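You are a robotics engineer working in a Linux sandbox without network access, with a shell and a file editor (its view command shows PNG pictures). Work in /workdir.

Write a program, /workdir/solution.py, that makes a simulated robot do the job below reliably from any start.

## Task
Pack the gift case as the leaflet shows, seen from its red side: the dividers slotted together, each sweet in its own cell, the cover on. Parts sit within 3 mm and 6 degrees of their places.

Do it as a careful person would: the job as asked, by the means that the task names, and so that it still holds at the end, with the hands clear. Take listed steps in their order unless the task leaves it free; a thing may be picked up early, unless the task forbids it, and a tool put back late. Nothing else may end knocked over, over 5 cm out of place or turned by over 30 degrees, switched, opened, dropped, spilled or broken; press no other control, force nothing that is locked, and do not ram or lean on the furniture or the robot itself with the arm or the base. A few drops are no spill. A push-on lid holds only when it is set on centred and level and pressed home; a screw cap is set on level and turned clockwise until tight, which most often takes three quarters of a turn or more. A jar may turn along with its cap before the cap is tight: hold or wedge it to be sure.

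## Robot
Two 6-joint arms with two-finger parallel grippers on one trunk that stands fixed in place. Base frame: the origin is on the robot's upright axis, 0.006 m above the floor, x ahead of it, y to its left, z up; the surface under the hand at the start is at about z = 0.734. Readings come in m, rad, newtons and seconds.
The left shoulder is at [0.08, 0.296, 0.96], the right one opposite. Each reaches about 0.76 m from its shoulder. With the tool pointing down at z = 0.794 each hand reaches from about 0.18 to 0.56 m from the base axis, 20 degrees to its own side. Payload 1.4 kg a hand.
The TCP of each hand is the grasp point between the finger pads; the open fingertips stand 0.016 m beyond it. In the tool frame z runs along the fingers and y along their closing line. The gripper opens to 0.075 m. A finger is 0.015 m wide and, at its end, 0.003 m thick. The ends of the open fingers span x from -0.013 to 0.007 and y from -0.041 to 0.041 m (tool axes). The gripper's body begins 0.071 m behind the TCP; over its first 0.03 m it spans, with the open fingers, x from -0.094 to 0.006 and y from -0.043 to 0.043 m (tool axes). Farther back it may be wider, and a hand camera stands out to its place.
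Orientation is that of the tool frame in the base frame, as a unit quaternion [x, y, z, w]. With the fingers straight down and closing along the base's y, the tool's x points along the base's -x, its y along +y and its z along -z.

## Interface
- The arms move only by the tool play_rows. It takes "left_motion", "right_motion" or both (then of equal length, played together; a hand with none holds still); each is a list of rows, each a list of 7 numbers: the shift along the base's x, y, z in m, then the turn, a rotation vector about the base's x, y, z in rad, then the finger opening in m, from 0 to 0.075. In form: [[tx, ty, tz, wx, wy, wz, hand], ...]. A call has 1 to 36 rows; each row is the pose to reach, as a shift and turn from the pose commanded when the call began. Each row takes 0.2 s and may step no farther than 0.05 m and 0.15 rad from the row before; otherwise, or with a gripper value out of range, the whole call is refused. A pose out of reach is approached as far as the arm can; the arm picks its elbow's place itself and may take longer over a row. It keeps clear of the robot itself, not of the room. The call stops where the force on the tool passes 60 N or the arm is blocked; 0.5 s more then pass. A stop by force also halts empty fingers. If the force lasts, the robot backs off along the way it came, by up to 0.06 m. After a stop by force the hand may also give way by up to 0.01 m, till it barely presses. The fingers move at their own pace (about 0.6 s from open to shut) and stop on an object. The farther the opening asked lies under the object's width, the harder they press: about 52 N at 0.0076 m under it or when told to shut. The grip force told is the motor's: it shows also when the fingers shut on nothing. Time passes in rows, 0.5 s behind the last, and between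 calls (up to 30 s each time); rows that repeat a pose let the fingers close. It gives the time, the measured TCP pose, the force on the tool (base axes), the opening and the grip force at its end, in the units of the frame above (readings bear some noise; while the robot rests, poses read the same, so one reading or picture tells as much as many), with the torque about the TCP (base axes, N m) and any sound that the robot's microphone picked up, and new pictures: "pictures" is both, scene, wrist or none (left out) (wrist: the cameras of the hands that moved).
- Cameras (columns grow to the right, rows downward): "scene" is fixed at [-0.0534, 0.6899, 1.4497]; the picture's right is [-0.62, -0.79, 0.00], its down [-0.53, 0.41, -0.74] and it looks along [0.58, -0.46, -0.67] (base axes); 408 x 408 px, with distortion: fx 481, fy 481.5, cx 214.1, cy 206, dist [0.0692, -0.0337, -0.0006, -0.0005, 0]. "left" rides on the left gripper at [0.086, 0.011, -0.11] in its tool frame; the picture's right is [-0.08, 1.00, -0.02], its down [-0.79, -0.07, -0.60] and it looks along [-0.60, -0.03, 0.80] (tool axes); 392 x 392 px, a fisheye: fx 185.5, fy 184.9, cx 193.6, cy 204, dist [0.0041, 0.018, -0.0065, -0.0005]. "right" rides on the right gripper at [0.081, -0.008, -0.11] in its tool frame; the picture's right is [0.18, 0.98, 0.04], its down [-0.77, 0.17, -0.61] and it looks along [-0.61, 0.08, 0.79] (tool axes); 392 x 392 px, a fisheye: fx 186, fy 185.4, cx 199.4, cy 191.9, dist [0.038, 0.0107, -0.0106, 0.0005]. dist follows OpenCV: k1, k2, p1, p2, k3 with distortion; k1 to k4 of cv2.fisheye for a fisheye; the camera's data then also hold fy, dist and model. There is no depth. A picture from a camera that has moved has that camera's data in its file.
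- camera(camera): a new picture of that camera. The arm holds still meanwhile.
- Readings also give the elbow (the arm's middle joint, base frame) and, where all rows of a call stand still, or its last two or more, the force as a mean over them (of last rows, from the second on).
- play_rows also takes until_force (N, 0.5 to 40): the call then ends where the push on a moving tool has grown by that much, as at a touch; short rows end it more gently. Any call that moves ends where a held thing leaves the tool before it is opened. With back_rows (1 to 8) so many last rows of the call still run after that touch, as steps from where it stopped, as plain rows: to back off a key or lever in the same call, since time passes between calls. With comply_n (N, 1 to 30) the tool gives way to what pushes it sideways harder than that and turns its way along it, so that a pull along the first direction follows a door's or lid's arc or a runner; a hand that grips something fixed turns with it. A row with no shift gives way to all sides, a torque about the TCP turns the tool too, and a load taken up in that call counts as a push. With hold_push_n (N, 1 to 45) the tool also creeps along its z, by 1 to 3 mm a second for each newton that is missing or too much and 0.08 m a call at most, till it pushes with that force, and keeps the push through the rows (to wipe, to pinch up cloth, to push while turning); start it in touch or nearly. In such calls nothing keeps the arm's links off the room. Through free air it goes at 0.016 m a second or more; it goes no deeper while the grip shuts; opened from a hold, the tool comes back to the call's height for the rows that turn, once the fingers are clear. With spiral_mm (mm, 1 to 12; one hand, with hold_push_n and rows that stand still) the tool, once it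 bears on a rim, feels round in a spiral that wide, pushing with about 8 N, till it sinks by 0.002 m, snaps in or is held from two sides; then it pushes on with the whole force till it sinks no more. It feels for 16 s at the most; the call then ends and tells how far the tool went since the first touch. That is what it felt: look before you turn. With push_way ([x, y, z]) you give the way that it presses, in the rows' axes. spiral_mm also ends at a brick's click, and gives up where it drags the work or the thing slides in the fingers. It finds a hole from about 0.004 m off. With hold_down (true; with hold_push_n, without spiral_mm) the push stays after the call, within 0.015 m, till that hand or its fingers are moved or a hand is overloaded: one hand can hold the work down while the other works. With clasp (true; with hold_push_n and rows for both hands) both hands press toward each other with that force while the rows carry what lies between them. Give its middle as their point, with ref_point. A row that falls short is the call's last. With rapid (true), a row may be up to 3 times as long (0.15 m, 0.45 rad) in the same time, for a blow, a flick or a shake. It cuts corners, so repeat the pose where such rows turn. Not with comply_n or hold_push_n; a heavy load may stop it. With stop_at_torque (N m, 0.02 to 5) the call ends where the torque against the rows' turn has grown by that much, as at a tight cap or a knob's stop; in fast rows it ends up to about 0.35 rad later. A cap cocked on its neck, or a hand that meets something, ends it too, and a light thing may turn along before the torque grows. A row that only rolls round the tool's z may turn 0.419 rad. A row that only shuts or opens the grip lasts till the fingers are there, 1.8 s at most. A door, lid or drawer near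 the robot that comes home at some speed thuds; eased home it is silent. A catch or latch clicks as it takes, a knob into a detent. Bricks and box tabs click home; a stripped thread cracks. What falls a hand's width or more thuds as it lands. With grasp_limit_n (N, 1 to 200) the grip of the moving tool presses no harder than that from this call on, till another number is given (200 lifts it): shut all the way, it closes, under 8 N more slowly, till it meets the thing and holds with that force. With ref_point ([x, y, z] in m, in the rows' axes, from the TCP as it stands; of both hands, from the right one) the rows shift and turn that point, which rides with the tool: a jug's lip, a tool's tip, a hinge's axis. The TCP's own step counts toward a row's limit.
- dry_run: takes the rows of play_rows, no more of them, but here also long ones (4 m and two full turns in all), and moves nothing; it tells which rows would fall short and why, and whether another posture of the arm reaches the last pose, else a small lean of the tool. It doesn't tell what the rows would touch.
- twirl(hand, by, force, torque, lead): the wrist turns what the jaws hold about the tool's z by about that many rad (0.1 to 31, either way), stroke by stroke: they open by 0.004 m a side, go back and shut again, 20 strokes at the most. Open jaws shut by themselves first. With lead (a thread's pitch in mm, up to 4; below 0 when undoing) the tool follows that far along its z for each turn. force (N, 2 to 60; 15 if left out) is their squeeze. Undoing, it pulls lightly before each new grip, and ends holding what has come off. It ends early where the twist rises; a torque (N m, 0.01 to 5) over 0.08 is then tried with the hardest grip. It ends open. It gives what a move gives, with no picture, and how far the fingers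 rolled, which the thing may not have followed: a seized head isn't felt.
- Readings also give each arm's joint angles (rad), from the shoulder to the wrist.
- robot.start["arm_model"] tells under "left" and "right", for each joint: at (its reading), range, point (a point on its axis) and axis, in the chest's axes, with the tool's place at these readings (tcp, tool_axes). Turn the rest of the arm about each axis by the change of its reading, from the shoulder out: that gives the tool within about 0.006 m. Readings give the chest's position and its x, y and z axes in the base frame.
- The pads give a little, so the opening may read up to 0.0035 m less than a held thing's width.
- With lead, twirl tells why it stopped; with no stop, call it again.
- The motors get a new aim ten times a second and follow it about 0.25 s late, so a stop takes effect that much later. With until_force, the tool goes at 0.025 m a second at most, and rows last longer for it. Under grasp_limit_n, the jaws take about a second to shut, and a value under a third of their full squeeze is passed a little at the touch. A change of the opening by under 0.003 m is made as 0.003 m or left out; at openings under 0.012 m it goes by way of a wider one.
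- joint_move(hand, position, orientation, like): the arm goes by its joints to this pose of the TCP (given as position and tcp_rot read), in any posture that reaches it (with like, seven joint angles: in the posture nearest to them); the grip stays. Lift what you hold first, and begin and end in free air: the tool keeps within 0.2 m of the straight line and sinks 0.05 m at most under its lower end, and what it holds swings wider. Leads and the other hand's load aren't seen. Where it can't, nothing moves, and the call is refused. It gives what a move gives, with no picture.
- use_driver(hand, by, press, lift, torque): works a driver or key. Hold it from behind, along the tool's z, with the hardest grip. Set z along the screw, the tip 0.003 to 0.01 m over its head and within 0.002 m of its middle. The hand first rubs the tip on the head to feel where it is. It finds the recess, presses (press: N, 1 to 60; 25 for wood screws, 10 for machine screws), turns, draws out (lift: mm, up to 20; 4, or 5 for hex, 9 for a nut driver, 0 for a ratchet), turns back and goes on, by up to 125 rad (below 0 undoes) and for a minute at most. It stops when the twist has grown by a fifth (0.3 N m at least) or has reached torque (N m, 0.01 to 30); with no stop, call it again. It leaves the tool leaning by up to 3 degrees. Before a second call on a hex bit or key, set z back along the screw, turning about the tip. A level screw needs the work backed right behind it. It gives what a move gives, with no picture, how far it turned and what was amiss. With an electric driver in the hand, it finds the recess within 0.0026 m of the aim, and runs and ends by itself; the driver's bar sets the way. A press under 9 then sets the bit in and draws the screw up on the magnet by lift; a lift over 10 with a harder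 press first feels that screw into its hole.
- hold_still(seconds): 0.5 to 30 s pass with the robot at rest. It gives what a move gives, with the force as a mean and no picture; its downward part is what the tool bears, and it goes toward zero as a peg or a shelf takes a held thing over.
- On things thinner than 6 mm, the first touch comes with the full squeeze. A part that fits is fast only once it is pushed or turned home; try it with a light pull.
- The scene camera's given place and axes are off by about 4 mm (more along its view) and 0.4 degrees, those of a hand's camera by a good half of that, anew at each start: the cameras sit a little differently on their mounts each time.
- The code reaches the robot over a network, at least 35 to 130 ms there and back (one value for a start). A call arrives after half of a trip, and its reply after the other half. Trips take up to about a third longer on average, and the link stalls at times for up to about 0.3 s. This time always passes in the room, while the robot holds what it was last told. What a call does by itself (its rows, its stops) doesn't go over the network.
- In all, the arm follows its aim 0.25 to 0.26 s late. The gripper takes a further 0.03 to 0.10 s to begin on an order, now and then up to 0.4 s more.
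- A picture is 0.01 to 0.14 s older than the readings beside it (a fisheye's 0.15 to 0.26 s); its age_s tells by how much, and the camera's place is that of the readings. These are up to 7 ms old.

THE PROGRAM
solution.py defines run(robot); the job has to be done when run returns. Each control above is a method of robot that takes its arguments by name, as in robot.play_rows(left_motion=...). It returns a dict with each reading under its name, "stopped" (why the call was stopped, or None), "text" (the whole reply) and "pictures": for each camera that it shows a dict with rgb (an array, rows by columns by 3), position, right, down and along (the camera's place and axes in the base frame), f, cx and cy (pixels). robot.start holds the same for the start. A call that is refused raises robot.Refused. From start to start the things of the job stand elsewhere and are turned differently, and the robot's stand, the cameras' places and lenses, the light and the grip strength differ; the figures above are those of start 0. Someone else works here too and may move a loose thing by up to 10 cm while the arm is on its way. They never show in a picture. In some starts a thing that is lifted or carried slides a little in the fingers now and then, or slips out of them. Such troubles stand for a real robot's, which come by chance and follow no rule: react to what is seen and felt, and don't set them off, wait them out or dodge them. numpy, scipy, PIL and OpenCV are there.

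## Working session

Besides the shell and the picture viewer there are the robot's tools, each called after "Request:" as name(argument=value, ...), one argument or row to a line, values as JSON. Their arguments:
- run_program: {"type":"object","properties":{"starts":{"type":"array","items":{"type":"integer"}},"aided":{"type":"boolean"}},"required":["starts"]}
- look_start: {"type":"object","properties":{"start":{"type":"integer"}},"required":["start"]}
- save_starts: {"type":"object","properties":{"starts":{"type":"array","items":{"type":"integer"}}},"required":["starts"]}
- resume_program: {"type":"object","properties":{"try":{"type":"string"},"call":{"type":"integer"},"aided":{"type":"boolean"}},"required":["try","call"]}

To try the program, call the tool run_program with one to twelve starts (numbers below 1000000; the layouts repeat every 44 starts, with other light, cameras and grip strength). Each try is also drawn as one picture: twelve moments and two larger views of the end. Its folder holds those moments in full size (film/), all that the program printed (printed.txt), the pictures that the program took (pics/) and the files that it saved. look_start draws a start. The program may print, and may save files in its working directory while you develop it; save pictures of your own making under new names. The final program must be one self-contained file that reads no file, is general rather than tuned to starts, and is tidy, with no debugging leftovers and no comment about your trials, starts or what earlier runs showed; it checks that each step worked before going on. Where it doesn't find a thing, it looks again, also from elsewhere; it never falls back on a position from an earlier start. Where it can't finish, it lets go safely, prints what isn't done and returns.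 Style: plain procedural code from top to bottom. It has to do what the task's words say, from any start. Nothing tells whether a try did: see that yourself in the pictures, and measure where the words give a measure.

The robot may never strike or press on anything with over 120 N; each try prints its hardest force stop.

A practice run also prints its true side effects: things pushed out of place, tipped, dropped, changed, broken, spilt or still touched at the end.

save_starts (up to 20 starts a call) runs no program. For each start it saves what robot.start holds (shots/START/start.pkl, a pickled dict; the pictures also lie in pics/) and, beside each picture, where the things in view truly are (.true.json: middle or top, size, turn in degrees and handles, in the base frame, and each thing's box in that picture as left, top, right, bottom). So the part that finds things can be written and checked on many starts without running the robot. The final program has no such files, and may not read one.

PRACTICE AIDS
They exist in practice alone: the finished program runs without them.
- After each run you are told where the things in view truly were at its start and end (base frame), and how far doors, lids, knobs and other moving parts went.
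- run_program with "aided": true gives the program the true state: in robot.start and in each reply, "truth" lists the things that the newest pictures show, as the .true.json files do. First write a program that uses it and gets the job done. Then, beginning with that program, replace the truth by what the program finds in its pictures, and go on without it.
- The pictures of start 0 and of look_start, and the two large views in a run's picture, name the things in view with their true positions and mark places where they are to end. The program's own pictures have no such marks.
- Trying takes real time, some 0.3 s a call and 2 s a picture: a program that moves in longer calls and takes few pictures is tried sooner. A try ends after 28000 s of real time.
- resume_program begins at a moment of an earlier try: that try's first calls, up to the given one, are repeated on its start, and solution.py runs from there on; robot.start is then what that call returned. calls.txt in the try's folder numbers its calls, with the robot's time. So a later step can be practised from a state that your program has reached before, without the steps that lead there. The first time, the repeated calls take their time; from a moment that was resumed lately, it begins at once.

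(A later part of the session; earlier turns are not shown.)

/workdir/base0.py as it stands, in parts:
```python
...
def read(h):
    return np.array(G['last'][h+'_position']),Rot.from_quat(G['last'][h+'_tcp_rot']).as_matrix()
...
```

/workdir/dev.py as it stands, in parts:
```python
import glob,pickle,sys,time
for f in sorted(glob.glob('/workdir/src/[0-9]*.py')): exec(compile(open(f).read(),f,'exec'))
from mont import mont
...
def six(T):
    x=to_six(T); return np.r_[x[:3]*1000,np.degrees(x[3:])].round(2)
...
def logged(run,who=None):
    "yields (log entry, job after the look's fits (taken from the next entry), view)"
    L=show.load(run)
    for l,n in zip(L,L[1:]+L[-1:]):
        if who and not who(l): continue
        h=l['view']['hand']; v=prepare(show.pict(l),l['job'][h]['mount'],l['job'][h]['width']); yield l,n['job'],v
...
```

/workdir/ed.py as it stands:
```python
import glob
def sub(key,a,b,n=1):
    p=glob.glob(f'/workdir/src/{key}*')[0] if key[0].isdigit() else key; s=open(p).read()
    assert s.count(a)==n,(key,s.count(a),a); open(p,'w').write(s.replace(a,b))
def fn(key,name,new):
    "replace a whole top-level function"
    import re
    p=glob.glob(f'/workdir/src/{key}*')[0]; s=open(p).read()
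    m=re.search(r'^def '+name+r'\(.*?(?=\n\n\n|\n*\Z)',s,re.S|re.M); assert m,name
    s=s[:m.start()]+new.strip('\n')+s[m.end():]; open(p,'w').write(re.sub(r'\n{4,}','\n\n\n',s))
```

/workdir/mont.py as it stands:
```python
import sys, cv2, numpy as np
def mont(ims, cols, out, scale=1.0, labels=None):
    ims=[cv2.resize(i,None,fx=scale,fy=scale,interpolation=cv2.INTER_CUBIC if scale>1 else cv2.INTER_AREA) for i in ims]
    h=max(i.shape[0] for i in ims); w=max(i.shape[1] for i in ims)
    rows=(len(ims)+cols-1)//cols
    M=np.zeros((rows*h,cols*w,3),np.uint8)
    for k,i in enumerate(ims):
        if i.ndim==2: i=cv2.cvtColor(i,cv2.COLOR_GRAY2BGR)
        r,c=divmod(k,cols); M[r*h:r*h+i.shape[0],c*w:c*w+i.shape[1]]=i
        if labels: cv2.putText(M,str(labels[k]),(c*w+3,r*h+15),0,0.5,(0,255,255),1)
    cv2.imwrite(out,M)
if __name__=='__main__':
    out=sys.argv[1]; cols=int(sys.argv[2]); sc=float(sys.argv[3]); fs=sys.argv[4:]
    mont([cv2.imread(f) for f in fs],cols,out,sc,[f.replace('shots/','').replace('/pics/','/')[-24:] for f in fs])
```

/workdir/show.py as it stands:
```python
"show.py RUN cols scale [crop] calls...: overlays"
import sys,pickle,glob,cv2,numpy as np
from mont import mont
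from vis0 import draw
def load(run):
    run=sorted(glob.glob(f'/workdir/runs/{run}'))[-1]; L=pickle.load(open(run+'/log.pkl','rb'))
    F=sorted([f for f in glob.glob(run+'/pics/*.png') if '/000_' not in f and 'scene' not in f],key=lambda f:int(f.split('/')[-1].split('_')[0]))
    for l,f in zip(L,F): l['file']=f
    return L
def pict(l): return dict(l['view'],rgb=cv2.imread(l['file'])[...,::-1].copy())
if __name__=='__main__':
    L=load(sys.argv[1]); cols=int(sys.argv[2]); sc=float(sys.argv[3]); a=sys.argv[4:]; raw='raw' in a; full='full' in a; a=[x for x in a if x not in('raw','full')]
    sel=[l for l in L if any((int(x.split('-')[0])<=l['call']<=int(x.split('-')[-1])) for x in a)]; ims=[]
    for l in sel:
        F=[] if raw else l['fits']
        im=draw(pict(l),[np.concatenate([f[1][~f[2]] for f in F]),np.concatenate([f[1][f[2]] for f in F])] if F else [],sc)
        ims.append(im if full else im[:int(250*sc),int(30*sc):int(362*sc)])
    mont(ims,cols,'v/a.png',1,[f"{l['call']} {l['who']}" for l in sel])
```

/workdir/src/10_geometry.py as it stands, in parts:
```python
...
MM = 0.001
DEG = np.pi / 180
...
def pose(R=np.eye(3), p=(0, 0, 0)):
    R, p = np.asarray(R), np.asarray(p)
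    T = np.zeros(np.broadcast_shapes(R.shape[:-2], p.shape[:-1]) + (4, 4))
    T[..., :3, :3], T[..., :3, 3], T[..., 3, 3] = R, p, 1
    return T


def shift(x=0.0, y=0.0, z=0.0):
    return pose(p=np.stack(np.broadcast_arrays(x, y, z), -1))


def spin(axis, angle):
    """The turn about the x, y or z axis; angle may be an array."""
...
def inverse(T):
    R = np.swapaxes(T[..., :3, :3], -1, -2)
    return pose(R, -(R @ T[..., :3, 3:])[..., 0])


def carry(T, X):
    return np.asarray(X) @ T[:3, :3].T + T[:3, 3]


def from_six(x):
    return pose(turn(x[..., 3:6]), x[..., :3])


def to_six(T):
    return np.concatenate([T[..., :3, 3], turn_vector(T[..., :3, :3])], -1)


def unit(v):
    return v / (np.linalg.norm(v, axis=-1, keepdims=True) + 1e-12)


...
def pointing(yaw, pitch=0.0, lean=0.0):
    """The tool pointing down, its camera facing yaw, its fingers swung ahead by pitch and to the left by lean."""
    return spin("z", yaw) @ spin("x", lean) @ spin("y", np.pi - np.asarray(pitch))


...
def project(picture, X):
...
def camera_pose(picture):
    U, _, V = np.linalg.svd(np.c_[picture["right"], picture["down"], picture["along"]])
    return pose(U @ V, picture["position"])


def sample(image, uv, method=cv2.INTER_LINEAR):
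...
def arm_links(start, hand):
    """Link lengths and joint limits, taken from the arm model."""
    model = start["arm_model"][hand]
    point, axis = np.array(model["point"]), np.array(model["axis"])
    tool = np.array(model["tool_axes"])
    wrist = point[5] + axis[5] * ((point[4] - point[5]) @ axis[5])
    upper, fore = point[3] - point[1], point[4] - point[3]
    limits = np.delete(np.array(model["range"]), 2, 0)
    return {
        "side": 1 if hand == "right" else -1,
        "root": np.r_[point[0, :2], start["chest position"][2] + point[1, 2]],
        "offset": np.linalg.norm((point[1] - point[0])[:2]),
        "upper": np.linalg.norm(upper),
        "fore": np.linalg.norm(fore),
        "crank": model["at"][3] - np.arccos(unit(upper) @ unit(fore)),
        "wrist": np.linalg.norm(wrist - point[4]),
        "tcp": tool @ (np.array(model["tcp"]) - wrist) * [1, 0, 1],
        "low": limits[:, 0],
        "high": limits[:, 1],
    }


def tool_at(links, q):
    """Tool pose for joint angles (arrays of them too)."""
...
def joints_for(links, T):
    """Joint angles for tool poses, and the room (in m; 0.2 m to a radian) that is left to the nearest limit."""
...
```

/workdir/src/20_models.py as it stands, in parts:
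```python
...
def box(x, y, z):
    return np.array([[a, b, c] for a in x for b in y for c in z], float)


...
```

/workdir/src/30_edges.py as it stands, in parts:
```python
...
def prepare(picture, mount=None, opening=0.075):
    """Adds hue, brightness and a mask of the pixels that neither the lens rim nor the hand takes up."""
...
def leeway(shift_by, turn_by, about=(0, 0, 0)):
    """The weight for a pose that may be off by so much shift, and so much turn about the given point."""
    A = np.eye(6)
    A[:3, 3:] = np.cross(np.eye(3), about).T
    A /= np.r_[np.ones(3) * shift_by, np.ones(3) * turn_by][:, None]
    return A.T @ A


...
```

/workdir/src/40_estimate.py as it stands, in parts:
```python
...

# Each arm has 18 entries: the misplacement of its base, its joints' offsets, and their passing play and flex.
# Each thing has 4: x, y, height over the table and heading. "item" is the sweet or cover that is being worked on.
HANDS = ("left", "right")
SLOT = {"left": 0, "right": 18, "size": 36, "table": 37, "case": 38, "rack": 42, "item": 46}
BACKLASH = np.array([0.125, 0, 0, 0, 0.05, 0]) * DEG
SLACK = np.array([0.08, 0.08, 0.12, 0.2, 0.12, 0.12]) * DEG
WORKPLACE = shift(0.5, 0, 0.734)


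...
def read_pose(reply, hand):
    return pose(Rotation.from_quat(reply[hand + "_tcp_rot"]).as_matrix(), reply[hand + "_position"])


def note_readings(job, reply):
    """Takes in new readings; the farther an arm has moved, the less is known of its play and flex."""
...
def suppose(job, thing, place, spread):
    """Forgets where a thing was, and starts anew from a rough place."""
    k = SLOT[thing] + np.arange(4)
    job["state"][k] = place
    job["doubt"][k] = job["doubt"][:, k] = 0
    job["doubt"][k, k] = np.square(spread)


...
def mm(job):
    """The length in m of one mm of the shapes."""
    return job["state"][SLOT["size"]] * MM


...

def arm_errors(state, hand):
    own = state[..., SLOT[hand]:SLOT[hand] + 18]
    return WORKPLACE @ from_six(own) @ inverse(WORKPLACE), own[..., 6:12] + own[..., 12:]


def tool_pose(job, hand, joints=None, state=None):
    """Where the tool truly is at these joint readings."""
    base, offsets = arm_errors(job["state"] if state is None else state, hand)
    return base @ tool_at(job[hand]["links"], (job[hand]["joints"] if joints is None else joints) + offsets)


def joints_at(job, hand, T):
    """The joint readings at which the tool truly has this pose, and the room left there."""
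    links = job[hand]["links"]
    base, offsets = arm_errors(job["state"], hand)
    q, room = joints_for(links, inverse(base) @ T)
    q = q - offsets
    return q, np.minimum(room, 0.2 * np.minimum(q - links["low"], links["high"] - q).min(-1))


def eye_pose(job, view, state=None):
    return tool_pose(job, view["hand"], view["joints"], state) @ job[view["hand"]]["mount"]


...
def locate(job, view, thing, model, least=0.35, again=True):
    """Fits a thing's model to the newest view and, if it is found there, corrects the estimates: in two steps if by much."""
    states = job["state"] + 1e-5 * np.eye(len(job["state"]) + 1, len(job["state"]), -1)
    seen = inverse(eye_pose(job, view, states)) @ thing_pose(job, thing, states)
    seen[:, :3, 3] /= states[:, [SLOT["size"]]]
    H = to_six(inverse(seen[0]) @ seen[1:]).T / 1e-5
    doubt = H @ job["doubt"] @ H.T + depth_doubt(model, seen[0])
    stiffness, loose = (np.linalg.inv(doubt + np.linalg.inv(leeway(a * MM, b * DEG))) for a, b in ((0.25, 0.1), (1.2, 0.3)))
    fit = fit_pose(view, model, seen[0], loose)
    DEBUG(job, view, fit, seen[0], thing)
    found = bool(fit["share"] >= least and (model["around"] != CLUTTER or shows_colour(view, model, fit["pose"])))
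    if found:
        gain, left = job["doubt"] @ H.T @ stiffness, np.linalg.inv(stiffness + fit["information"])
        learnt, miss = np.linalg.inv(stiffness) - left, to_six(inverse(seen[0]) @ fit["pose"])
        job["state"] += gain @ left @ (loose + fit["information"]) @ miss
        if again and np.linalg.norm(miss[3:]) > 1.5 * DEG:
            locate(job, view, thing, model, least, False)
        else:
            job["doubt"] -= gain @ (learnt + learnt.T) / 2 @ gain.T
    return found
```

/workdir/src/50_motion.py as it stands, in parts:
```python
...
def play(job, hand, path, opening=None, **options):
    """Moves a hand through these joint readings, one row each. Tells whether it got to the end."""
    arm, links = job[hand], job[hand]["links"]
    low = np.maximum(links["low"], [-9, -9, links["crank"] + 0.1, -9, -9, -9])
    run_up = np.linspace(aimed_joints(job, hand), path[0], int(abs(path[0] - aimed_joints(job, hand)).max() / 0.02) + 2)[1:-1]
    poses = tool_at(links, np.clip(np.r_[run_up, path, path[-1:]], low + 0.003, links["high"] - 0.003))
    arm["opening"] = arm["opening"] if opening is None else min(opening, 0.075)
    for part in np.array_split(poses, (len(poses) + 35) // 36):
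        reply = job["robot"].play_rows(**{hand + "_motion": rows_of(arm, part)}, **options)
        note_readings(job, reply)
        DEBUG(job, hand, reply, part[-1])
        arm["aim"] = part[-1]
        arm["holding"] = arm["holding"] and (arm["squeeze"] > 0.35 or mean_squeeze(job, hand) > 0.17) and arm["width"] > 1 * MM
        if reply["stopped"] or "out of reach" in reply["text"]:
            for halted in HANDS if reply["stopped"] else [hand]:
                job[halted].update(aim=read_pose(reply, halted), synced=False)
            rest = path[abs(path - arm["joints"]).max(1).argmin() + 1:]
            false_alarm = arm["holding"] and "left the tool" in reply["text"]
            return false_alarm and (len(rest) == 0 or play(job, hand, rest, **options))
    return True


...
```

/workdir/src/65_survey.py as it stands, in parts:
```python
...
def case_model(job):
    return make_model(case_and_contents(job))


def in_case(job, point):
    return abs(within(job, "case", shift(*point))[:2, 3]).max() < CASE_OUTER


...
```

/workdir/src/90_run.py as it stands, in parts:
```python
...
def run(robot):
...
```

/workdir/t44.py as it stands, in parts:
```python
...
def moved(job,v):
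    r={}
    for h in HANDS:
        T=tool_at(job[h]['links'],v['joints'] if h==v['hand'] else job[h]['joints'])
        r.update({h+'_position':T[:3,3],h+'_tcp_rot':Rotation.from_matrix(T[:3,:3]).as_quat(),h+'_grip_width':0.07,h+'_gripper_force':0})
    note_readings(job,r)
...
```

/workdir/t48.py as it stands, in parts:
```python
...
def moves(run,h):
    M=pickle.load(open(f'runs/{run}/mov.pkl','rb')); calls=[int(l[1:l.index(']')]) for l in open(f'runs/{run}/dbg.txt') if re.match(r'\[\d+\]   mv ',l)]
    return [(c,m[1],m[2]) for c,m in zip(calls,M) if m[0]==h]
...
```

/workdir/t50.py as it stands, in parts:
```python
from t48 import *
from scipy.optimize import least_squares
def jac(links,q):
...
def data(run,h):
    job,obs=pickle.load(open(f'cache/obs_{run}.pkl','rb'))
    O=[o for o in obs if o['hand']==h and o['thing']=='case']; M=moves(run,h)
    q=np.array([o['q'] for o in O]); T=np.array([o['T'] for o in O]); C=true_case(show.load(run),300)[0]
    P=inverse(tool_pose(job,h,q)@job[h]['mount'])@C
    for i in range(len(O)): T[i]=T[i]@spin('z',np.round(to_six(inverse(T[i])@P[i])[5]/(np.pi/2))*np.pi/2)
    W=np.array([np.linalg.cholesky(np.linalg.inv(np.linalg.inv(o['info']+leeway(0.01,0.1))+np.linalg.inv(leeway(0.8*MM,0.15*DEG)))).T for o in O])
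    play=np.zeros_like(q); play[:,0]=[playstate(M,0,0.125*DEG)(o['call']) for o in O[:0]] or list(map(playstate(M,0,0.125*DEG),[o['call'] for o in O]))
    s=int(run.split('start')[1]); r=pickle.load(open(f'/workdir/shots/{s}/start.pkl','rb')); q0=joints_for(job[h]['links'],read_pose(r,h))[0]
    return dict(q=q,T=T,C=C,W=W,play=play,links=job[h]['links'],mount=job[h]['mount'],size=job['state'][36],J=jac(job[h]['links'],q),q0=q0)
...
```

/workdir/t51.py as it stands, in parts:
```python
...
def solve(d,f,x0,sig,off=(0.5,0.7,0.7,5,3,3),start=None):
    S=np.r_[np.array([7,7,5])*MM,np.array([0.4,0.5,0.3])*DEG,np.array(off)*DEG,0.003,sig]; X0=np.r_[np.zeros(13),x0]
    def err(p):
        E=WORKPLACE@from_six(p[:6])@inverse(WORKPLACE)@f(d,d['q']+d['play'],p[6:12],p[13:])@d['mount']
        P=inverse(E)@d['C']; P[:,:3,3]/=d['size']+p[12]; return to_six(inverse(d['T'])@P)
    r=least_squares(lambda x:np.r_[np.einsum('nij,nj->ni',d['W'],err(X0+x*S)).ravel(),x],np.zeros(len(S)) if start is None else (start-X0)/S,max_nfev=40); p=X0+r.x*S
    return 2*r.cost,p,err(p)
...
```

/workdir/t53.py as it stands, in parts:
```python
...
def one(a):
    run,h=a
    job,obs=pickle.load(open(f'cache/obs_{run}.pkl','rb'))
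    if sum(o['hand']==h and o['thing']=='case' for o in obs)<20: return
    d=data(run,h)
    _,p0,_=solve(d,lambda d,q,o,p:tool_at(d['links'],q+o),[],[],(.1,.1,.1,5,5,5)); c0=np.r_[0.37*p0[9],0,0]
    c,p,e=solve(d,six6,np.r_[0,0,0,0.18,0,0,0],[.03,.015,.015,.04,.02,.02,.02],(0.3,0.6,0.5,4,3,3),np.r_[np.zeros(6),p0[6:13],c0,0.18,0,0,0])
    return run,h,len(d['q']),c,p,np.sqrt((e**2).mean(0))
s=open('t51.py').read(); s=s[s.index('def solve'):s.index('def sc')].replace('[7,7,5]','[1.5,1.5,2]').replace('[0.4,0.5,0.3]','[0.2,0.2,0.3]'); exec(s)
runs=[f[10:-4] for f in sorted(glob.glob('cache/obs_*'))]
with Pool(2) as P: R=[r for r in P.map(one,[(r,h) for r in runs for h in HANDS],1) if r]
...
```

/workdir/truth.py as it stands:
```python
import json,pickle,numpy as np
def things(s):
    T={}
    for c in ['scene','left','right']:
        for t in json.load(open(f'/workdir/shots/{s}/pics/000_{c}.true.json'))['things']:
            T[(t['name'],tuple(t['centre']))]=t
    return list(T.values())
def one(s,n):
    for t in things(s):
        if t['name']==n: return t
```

```bash
cd /workdir && mkdir -p bak && cp -r src bak/src_055 && cat > t54.py <<'E'
"replay cached observations through the filter; innovation statistics. usage: t54.py SRC [python statements]"
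import sys,glob,pickle,re,copy,os
for f in sorted(glob.glob(sys.argv[1]+'/[0-9]*.py')):
    s=open(f).read()
    for a in sys.argv[2:]:
        if '=>' in a: s=s.replace(*a.split('=>'))
    exec(compile(s,f,'exec'))
from multiprocessing import Pool
np.set_printoptions(precision=2,suppress=True,linewidth=200)
def DEBUG(*a): pass
def one(run):
    global fit_pose
    last,obs=pickle.load(open(f'cache/obs_{run}.pkl','rb'))
    if not obs: return []
    class R: start=pickle.load(open(f'shots/{int(run.split("start")[1])}/start.pkl','rb'))
    job=begin(R); M=pickle.load(open(f'runs/{run}/mov.pkl','rb')); calls=[int(l[1:l.index(']')]) for l in open(f'runs/{run}/dbg.txt') if re.match(r'\[\d+\]   mv ',l)]
    for h in HANDS: job[h]['mount']=last[h]['mount']
    K=38 if len(last['state'])==50 else SLOT['case']
    suppose(job,'case',last['state'][K:K+4],[0.012,0.012,0,4*DEG]); k=0; out=[]; n={h:0 for h in HANDS}; item=None
    def moved(h,q):
        r={}
        for g in HANDS:
            T=tool_at(job[g]['links'],q if g==h else job[g]['joints'])
            r.update({g+'_position':T[:3,3],g+'_tcp_rot':Rotation.from_matrix(T[:3,:3]).as_quat(),g+'_grip_width':0.07,g+'_gripper_force':0})
        note_readings(job,r)
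    for o in obs:
        while k<len(M) and calls[k]<=o['call']: moved(*M[k][:2]); k+=1
        moved(o['hand'],o['q']); first=[]; new=o['thing']=='item' and (item is None or abs(item-o['item'])[:2].max()>0.025)
        if new: item=o['item']; 
        if o['thing']=='item' and new:
            E=eye_pose(job,dict(hand=o['hand'],joints=o['q']))@pose(o['T'][:3,:3],o['T'][:3,3]*mm(job)/MM); suppose(job,'item',[E[0,3],E[1,3],0,np.arctan2(E[1,0],E[0,0])],[.01,.01,0,.05])
        def fit_pose(view,model,expected,st):
            T=o['T']@spin('z',np.round(to_six(inverse(o['T'])@expected)[5]/(np.pi/2))*np.pi/2); A=np.kron(np.eye(2),(inverse(T)@o['T'])[:3,:3]); I=A@o['info']@A.T
            x=to_six(inverse(expected)@T); first.append(x); return dict(pose=expected@from_six(np.linalg.solve(I+st,I@x)),information=I,share=1)
        locate(job,dict(hand=o['hand'],joints=o['q']),o['thing'],dict(points=np.zeros((1,3)),around=0)); n[o['hand']]+=1
        if not new: out.append((run,o['hand'],n[o['hand']],o['thing'],o['who'],np.linalg.norm(first[0][:3])*1000,np.degrees(np.linalg.norm(first[0][3:]))))
    return out
with Pool(2) as P: O=sum(P.map(one,[f[10:-4] for f in sorted(glob.glob('cache/obs_*'))],1),[])
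def st(name,f):
    e=np.array([o[5:] for o in O if f(o)]); return f'{name} {np.percentile(e[:,0],[50,90,99]).round(2)} {np.median(e[:,1]):.2f}'
print(sys.argv[2:],'\n ',st('2-4',lambda o:1<o[2]<5),st('5-10',lambda o:4<o[2]<11),st('late',lambda o:o[2]>10),st('near',lambda o:o[2]>3 and o[4]!='look_at'),st('cover',lambda o:o[3]=='item'))
if 'v' in sys.argv: print(*[(o[:5],round(float(o[5]),1)) for o in sorted(O,key=lambda o:-o[5]) if o[2]>3][:12],sep='\n')
E
cat > e.py <<'E'
from ed import *
sub('10','''    limits = np.delete(np.array(model["range"]), 2, 0)
''','''    limits = np.delete(np.array(model["range"]), 2, 0)
    crank = model["at"][3] - np.arccos(unit(upper) @ unit(fore))
    limits[2, 0] = crank + 0.1
''')
sub('10','''"crank": model["at"][3] - np.arccos(unit(upper) @ unit(fore)),''','''"crank": crank,''')
sub('50','''    low = np.maximum(links["low"], [-9, -9, links["crank"] + 0.1, -9, -9, -9])
''','')
sub('50','low + 0.003','links["low"] + 0.003')
sub('40','''# Each arm has 18 entries: the misplacement of its base, its joints' offsets, and their passing play and flex.
''','''# Each arm has 19 entries: a shift and turn of its tool, its joints' offsets, their passing play and flex, and the most
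# that this shift and turn may move a joint, which makes them fade as the arm stretches.
''')
sub('40','''SLOT = {"left": 0, "right": 18, "size": 36, "table": 37, "case": 38, "rack": 42, "item": 46}''','''SLOT = {"left": 0, "right": 19, "size": 38, "table": 39, "case": 40, "rack": 44, "item": 48}''')
sub('40','''WORKPLACE = shift(0.5, 0, 0.734)
''','''TABLE_HEIGHT = 0.734
''')
fn('40','begin','''def arm_doubt(links):
    """How the errors of an arm may be spread; over the table, the shift makes up for most of what the offsets do."""
    joints = joints_for(links, shift(0.42, -0.15 * links["side"], TABLE_HEIGHT + 0.06) @ pointing(0))[0]
    mix = np.eye(19)
    mix[:3, 6:12] = (tool_at(links, joints) - tool_at(links, joints + 1e-4 * np.eye(6)))[:, :3, 3].T / 1e-4
    mix *= np.r_[np.array([3, 3, 4]) * MM, np.array([0.35, 0.7, 0.5, 0.4, 0.6, 0.45, 2.3, 1.6, 2.6]) * DEG, SLACK, 0.025]
    return mix @ mix.T


def begin(robot):
    """The record of all that is known about the robot and the job."""
    start, job = robot.start, {"robot": robot}
    for hand in HANDS:
        links, tool = arm_links(start, hand), read_pose(start, hand)
        job[hand] = {"links": links, "aim": tool, "synced": True, "joints": joints_for(links, tool)[0],
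                     "opening": 0.075, "width": start[hand + "_grip_width"], "holding": False, "load": [],
                     "mount": inverse(tool) @ camera_pose(start["pictures"][hand])}
    job["state"] = np.r_[np.tile(np.r_[np.zeros(18), 0.16], 2), 1, TABLE_HEIGHT, np.zeros(12)]
    job["doubt"] = block_diag(*(arm_doubt(job[hand]["links"]) for hand in HANDS), 0.05 ** 2, 0.01 ** 2, np.zeros((12, 12)))
    return job
''')
fn('40','arm_errors','''def joint_errors(job, hand, joints, state=None):
    """How far the joints truly stand from these readings."""
    links, own = job[hand]["links"], (job["state"] if state is None else state)[..., SLOT[hand]:SLOT[hand] + 19]
    tool, nudge = tool_at(links, joints), from_six(1e-3 * own)
    nudged = pose(nudge[..., :3, :3] @ tool[..., :3, :3], (tool + nudge)[..., :3, 3])
    moved = (joints_for(links, nudged)[0] - joints) / 1e-3
    return moved / np.maximum(abs(moved).max(-1, keepdims=True) / own[..., 18:], 1) + own[..., 6:12] + own[..., 12:18]
''')
fn('40','tool_pose','''def tool_pose(job, hand, joints=None, state=None):
    """Where the tool truly is at these joint readings."""
    joints = job[hand]["joints"] if joints is None else joints
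    return tool_at(job[hand]["links"], joints + joint_errors(job, hand, joints, state))
''')
fn('40','joints_at','''def joints_at(job, hand, T):
    """The joint readings at which the tool truly has this pose, and the room left there."""
    links = job[hand]["links"]
    true, room = joints_for(links, T)
    q = true
    for _ in range(6):
        q = true - joint_errors(job, hand, np.clip(q, links["low"], links["high"]))
    return q, np.minimum(room, 0.2 * np.minimum(q - links["low"], links["high"] - q).min(-1))
''')
sub('00','from scipy.optimize','from scipy.linalg import block_diag\nfrom scipy.optimize')
E
PYTHONPATH=. python3 e.py; export OMP_NUM_THREADS=1 OPENBLAS_NUM_THREADS=1; time python3 t54.py bak/src_055; python3 t54.py src v
```

```text
[] 
  2-4 [2.45 6.23 8.93] 0.44 5-10 [1.5  4.2  7.86] 0.34 late [1.35 3.22 7.15] 0.42 near [1.41 3.06 6.61] 0.40 cover [ 1.94  5.14 12.01] 0.43
['v'] 
  2-4 [2.16 5.47 7.96] 0.43 5-10 [1.37 2.83 5.18] 0.35 late [1.21 2.27 3.83] 0.40 near [1.32 2.5  4.04] 0.39 cover [2.3  4.12 9.16] 0.45
(('055_start35', 'right', 9, 'item', 'take_cover'), 11.6)
(('055_start39', 'right', 13, 'case', 'look_at'), 8.5)
(('055_start41', 'left', 4, 'case', 'look_at'), 8.5)
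(('055_start39', 'right', 24, 'case', 'watch_sweet'), 8.0)
(('055_start39', 'left', 4, 'case', 'look_at'), 7.3)
(('055_start39', 'right', 17, 'case', 'look_at'), 6.5)
(('055_start32', 'left', 5, 'case', 'watch_sweet'), 6.2)
(('048_start28', 'right', 19, 'case', 'look_at'), 5.5)
(('055_start41', 'right', 8, 'case', 'look_at'), 5.3)
(('048_start13', 'right', 7, 'case', 'look_at'), 5.2)
(('055_start38', 'left', 5, 'case', 'watch_sweet'), 5.1)
(('048_start16', 'left', 4, 'case', 'look_at'), 4.8)
real	0m4.573s
user	0m8.409s
sys	0m0.089s
```

```bash
cd /workdir && export OMP_NUM_THREADS=1 OPENBLAS_NUM_THREADS=1; B='[0.125, 0, 0, 0, 0.05, 0]'; S='[0.08, 0.08, 0.12, 0.2, 0.12, 0.12]'
for v in "$B=>[0.16,0,0,0,0.05,0]" "$B=>[0.125,0,0,0,0.125,0]" "$B=>[0.125,0,0,0,0.05,0.1]" "$B=>[0.125,0,0,0.1,0.05,0]" "$B=>[0.125,0,0,0,0,0]" "$S=>[0.08,0.08,0.12,0.3,0.2,0.2]" "$S=>[0.08,0.15,0.25,0.4,0.2,0.2]" "SLACK, 0.025=>SLACK, 0.001" "np.zeros(18), 0.16=>np.zeros(18), 0.14" "(0.25, 0.1), (1.2=>(0.25, 0.25), (1.2"  "(0.25, 0.1), (1.2=>(0.5, 0.25), (1.2"; do python3 t54.py src "$v" | tr -d '\n' | sed 's/.*=>//; s/  */ /g'; echo; done
```

```text
[0.16,0,0,0,0.05,0]'] 2-4 [2.24 5.76 8.2 ] 0.43 5-10 [1.4 2.84 5.11] 0.35 late [1.22 2.32 3.78] 0.40 near [1.34 2.49 4.03] 0.39 cover [2.32 4.33 9. ] 0.46
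[0.125,0,0,0,0.125,0]'] 2-4 [2.1 5.62 7.55] 0.46 5-10 [1.37 2.72 5.09] 0.35 late [1.2 2.25 3.74] 0.40 near [1.29 2.48 4.08] 0.40 cover [2.24 4.02 9.39] 0.42
[0.125,0,0,0,0.05,0.1]'] 2-4 [2.27 5.49 7.87] 0.42 5-10 [1.39 2.84 5.08] 0.34 late [1.24 2.32 3.83] 0.41 near [1.34 2.55 3.97] 0.40 cover [2.35 4.23 9.12] 0.42
[0.125,0,0,0.1,0.05,0]'] 2-4 [2.35 5.71 8.31] 0.46 5-10 [1.51 2.96 5.14] 0.37 late [1.37 2.48 4. ] 0.42 near [1.48 2.63 4.23] 0.39 cover [2.39 4.01 9.74] 0.45
[0.125,0,0,0,0,0]'] 2-4 [2.3 5.74 7.77] 0.43 5-10 [1.42 2.89 5.08] 0.34 late [1.23 2.33 3.87] 0.41 near [1.33 2.55 4.11] 0.38 cover [2.34 4.16 8.94] 0.44
[0.08,0.08,0.12,0.3,0.2,0.2]'] 2-4 [2.3 5.59 7.98] 0.45 5-10 [1.46 2.88 5.11] 0.34 late [1.24 2.31 3.92] 0.40 near [1.34 2.6 4.17] 0.39 cover [2.36 4.12 9.37] 0.44
[0.08,0.15,0.25,0.4,0.2,0.2]'] 2-4 [2.4 5.62 8.85] 0.46 5-10 [1.54 2.94 5.07] 0.35 late [1.23 2.33 3.87] 0.40 near [1.33 2.61 4.31] 0.39 cover [2.48 4.45 8.45] 0.44
SLACK, 0.001'] 2-4 [2.16 5.47 7.94] 0.43 5-10 [1.35 2.81 5. ] 0.35 late [1.21 2.27 3.82] 0.40 near [1.32 2.53 4.05] 0.39 cover [2.37 4. 8.93] 0.45
np.zeros(18), 0.14'] 2-4 [2.16 5.71 8.31] 0.44 5-10 [1.42 2.81 4.99] 0.35 late [1.21 2.28 3.73] 0.40 near [1.31 2.5 4.04] 0.39 cover [2.28 4.16 8.41] 0.45
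(0.25, 0.25), (1.2'] 2-4 [2.17 5.66 7.98] 0.44 5-10 [1.35 2.68 5.05] 0.35 late [1.17 2.19 3.58] 0.42 near [1.27 2.44 3.98] 0.41 cover [2.2 3.84 9.66] 0.41
(0.5, 0.25), (1.2'] 2-4 [2.17 5.63 8.01] 0.44 5-10 [1.34 2.71 4.98] 0.35 late [1.18 2.19 3.67] 0.41 near [1.3 2.49 3.95] 0.40 cover [2.22 3.91 9.64] 0.41
```

```bash
cd /workdir && cat > e.py <<'E'
from ed import *
sub('40','''# Each arm has 19 entries: a shift and turn of its tool, its joints' offsets, their passing play and flex, and the most
# that this shift and turn may move a joint, which makes them fade as the arm stretches.
''','''# Each arm has 18 entries: a shift and turn of its tool, its joints' offsets, and their passing play and flex.
''')
sub('40','''SLOT = {"left": 0, "right": 19, "size": 38, "table": 39, "case": 40, "rack": 44, "item": 48}''','''SLOT = {"left": 0, "right": 18, "size": 36, "table": 37, "case": 38, "rack": 42, "item": 46}''')
sub('40','np.eye(19)','np.eye(18)'); sub('40','SLACK, 0.025]','SLACK]')
sub('40','np.tile(np.r_[np.zeros(18), 0.16], 2)','np.zeros(36)')
sub('40','SLOT[hand] + 19]','SLOT[hand] + 18]'); sub('40','own[..., 18:]','0.15'); sub('40','own[..., 12:18]','own[..., 12:]')
sub('40','"""How far the joints truly stand from these readings."""','"""How far the joints truly stand from these readings; the tool\'s shift and turn fade as the arm stretches."""')
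sub('40','(0.25, 0.1), (1.2, 0.3)','(0.25, 0.25), (1.2, 0.35)')
sub('40','[0.125, 0, 0, 0, 0.05, 0]','[0.125, 0, 0, 0, 0.1, 0]')
E
PYTHONPATH=. python3 e.py; export OMP_NUM_THREADS=1 OPENBLAS_NUM_THREADS=1; S='[0.08, 0.08, 0.12, 0.2, 0.12, 0.12]'
for v in "zzz=>a" "[3, 3, 4]=>[6,6,6]" "[3, 3, 4]=>[1.5,1.5,3]" "0.4, 0.6, 0.45, 2.3=>0.4,0.9,0.8,2.3" "$S=>[0.08,0.05,0.08,0.12,0.12,0.12]" "$S=>[0.05,0.08,0.12,0.2,0.12,0.12]" "(moved) / 0.8=>(moved) / 1.6" '    states = job["state"] + 1e-5=>    job["doubt"][[38,39],[38,39]]+=(0.2*MM)**2; job["doubt"][41,41]+=(0.07*DEG)**2
    states = job["state"] + 1e-5' '    states = job["state"] + 1e-5=>    job["doubt"][[38,39],[38,39]]+=(0.4*MM)**2; job["doubt"][41,41]+=(0.14*DEG)**2
    states = job["state"] + 1e-5' "(0.25, 0.25), (1.2=>(0.25, 0.5), (1.2"; do python3 t54.py src "$v" | tr -d '\n' | sed 's/.*=>//; s/  */ /g; s/job.*1e-5//'; echo; done
```

```text
a'] 2-4 [2.14 5.54 7.77] 0.45 5-10 [1.35 2.65 5.13] 0.36 late [1.17 2.17 3.5 ] 0.41 near [1.24 2.46 3.97] 0.40 cover [2.16 3.79 9.16] 0.38
[6,6,6]'] 2-4 [2.13 5.79 7.49] 0.45 5-10 [1.38 2.71 5.36] 0.36 late [1.18 2.26 3.86] 0.41 near [1.27 2.47 4.14] 0.41 cover [2.12 3.7 9.18] 0.38
[1.5,1.5,3]'] 2-4 [2.3 5.69 8.58] 0.46 5-10 [1.38 2.94 5.11] 0.37 late [1.19 2.21 3.47] 0.41 near [1.26 2.53 4.2 ] 0.41 cover [2.27 3.77 9.08] 0.38
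0.4,0.9,0.8,2.3'] 2-4 [2.11 5.92 7.97] 0.45 5-10 [1.36 2.61 5.12] 0.36 late [1.16 2.16 3.5 ] 0.41 near [1.26 2.45 4.11] 0.41 cover [2.22 3.67 9.14] 0.39
[0.08,0.05,0.08,0.12,0.12,0.12]'] 2-4 [2.09 5.52 7.82] 0.45 5-10 [1.33 2.56 5.23] 0.37 late [1.16 2.23 3.59] 0.42 near [1.28 2.43 4.14] 0.40 cover [2.06 3.5 9.43] 0.38
[0.05,0.08,0.12,0.2,0.12,0.12]'] 2-4 [2.1 5.54 7.78] 0.45 5-10 [1.36 2.69 5.28] 0.36 late [1.16 2.17 3.51] 0.41 near [1.25 2.42 3.97] 0.41 cover [2.18 3.77 8.85] 0.38
(moved) / 1.6'] 2-4 [2.1 5.52 7.75] 0.45 5-10 [1.37 2.65 5.09] 0.36 late [1.15 2.17 3.49] 0.41 near [1.25 2.46 3.91] 0.40 cover [1.82 3.38 8.81] 0.39
 '] 2-4 [2.14 5.54 7.77] 0.45 5-10 [1.35 2.53 4.92] 0.36 late [1.12 2.09 3.61] 0.40 near [1.2 2.35 3.93] 0.39 cover [2.15 3.77 9.17] 0.39
 '] 2-4 [2.14 5.55 7.75] 0.45 5-10 [1.33 2.64 4.97] 0.36 late [1.13 2.19 3.66] 0.40 near [1.2 2.38 3.8 ] 0.39 cover [2.15 3.73 9.16] 0.40
(0.25, 0.5), (1.2'] 2-4 [2.14 5.59 7.87] 0.46 5-10 [1.31 2.67 5.29] 0.38 late [1.15 2.15 3.56] 0.44 near [1.23 2.4 3.91] 0.43 cover [2.1 3.8 9.53] 0.39
```

```bash
cd /workdir && cat > t55.py <<'E'
from dev import *
from multiprocessing import Pool
def one(run):
    out=[]
    for l,after,v in logged(run,lambda l:l['who']=='watch_cover' or l['who']=='look_at' and 'cover' in l['job'] and in_case(l['job'],l['job']['cover'])):
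        job=l['job']; F=[f for f in l['fits'] if f[0]=='case']; h=v['hand']
        if not F: continue
        T0=F[0][4]; s=f"{run[2:]} {l['call']} {l['who'][0]} {F[0][2].mean():.2f} {six(inverse(T0)@F[0][3])[:3].round(1)}"
        uv=project(v,carry(T0,box(range(-80,81,4),range(-80,81,4),[20])*MM)); col=sample(v['image'],uv)[sample(v['free'],uv)>0.99]
        for k in (0.7,0.9):
            w=prepare(dict(v,rgb=np.maximum(v['image']-k*np.percentile(col,3,0),0)),job[h]['mount'],job[h]['width'])
            f=fit_pose(w,case_model(job),T0,leeway(2*MM,0.45*DEG)); s+=f" | {f['share']:.2f} {six(inverse(T0)@f['pose'])[:3].round(1)}"
        out.append(s)
    return out[1:4]
runs=[r.split('/')[-1] for p in sys.argv[1:] for r in sorted(glob.glob('runs/'+p+'*'))]
with Pool(2) as P:
    for o in P.map(one,runs): 
        if o: print('\n'.join(o))
E
OMP_NUM_THREADS=1 OPENBLAS_NUM_THREADS=1 python3 t55.py 055 | sed 's/  */ /g; s/\[ /[/g'
```

```text
5_start16 930 w 0.30 [0.6 0. -0.1] | 0.52 [0.7 0.2 -0.3] | 0.60 [0.7 0.2 -0.3]
5_start16 945 l 0.47 [1.9 1.7 1.5] | 0.55 [1.9 1.7 1.5] | 0.38 [2. 1.7 1.5]
5_start16 947 l 0.31 [0.7 -0.3 -1.5] | 0.42 [0.6 -0.2 -1.6] | 0.42 [0.6 -0.2 -1.5]
5_start17 846 w 0.42 [0.6 -0.5 -0.5] | 0.58 [0.6 -0.5 -0.6] | 0.61 [0.6 -0.5 -0.6]
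5_start17 856 l 0.47 [0.5 0.2 0.8] | 0.54 [0.5 0.2 1. ] | 0.53 [0.5 0.1 1. ]
5_start17 858 l 0.46 [0.6 -1.4 -0.8] | 0.56 [0.7 -1.4 -0.7] | 0.54 [0.7 -1.4 -0.6]
5_start19 900 w 0.34 [-0.9 0.9 -0.1] | 0.51 [-0.8 0.9 -0.2] | 0.55 [-0.8 0.9 -0.2]
5_start19 915 l 0.29 [-3.8 2.1 -1.4] | 0.27 [-3.9 1.9 -1.3] | 0.14 [-4.3 1.2 -0.3]
5_start19 917 l 0.43 [-2.9 0.8 -0.1] | 0.26 [-2.8 0.7 -0.1] | 0.13 [-2.6 0.7 -0.2]
5_start29 638 w 0.07 [1.4 2.8 -0.8] | 0.17 [2.1 3. -2.1] | 0.21 [0.3 3. -2.3]
5_start29 667 l 0.13 [0.5 -2.7 0.1] | 0.38 [0.5 -2.8 0.1] | 0.42 [0.5 -2.8 -0. ]
5_start29 669 l 0.18 [-0.2 -2.9 -0.1] | 0.25 [0.3 -3.4 -1. ] | 0.25 [0.3 -3.3 -1.1]
5_start31 611 w 0.40 [0.6 -0.6 -0. ] | 0.44 [-0. -0.8 -0.4] | 0.39 [-0.1 -0.7 -0.2]
5_start31 623 l 0.66 [0.1 -0.4 1. ] | 0.60 [0.1 -0.4 1. ] | 0.39 [0.1 -0.4 1.1]
5_start31 625 l 0.53 [-0.8 1.1 0.2] | 0.58 [-0.8 1. 0.2] | 0.52 [-0.8 1. 0.2]
5_start32 1179 w 0.48 [0.4 -0.3 -0.9] | 0.63 [0.2 -0.3 -0.9] | 0.65 [0.1 -0.3 -0.9]
5_start32 1190 l 0.50 [-1.4 1.9 -0.1] | 0.59 [-1.4 1.9 -0.2] | 0.57 [-1.4 1.9 -0.2]
5_start32 1192 l 0.56 [-1.1 1.1 -0.4] | 0.59 [-1. 1.1 -0.4] | 0.45 [-1. 1.1 -0.4]
5_start33 812 w 0.32 [1. -0.6 -0.3] | 0.18 [0.9 -0.6 -0.3] | 0.12 [0.8 -0.6 -0.3]
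5_start33 828 w 0.33 [-0.5 -2.9 -0.2] | 0.20 [-0.6 -2.8 0. ] | 0.13 [-0.6 -2.9 0.1]
5_start33 843 w 0.35 [1.6 -0.5 0.8] | 0.19 [1.5 -0.5 0.8] | 0.12 [1.4 -0.4 0.8]
5_start35 675 w 0.11 [-0.8 2.6 2. ] | 0.16 [-0.9 2.5 2.1] | 0.18 [-0.9 2.5 2.1]
5_start38 799 w 0.27 [0.8 -1. 0.1] | 0.15 [0.5 -1.2 0. ] | 0.11 [0.6 -1.2 0.2]
5_start38 809 l 0.24 [0.4 0.4 -0.3] | 0.29 [0.4 0.4 -0.3] | 0.19 [0.4 0.2 -0.1]
5_start38 811 l 0.29 [0.9 0.6 -0.6] | 0.27 [1.6 0.6 -0.4] | 0.20 [2. 0.6 -0.4]
5_start39 1009 w 0.31 [-2.6 0. -2.1] | 0.21 [-2.6 -0. -2. ] | 0.15 [-2.6 -0.1 -1.9]
5_start39 1029 l 0.44 [-0.9 1.5 -0.1] | 0.49 [-0.8 1.5 -0.2] | 0.39 [-0.8 1.5 -0.2]
5_start39 1031 l 0.49 [-0.9 -0.4 -0. ] | 0.50 [-0.9 -0.3 0.2] | 0.42 [-0.8 -0.3 0.3]
5_start6 627 w 0.65 [0.2 -0.7 0.2] | 0.64 [0.2 -0.7 0.2] | 0.50 [0.2 -0.7 0.2]
5_start6 640 l 0.60 [0.4 0.2 -0.2] | 0.69 [0.4 0.2 -0.2] | 0.67 [0.4 0.2 -0.1]
5_start6 642 l 0.62 [0.2 -0.3 0.1] | 0.68 [0.2 -0.3 0.1] | 0.61 [0.2 -0.3 0. ]
```

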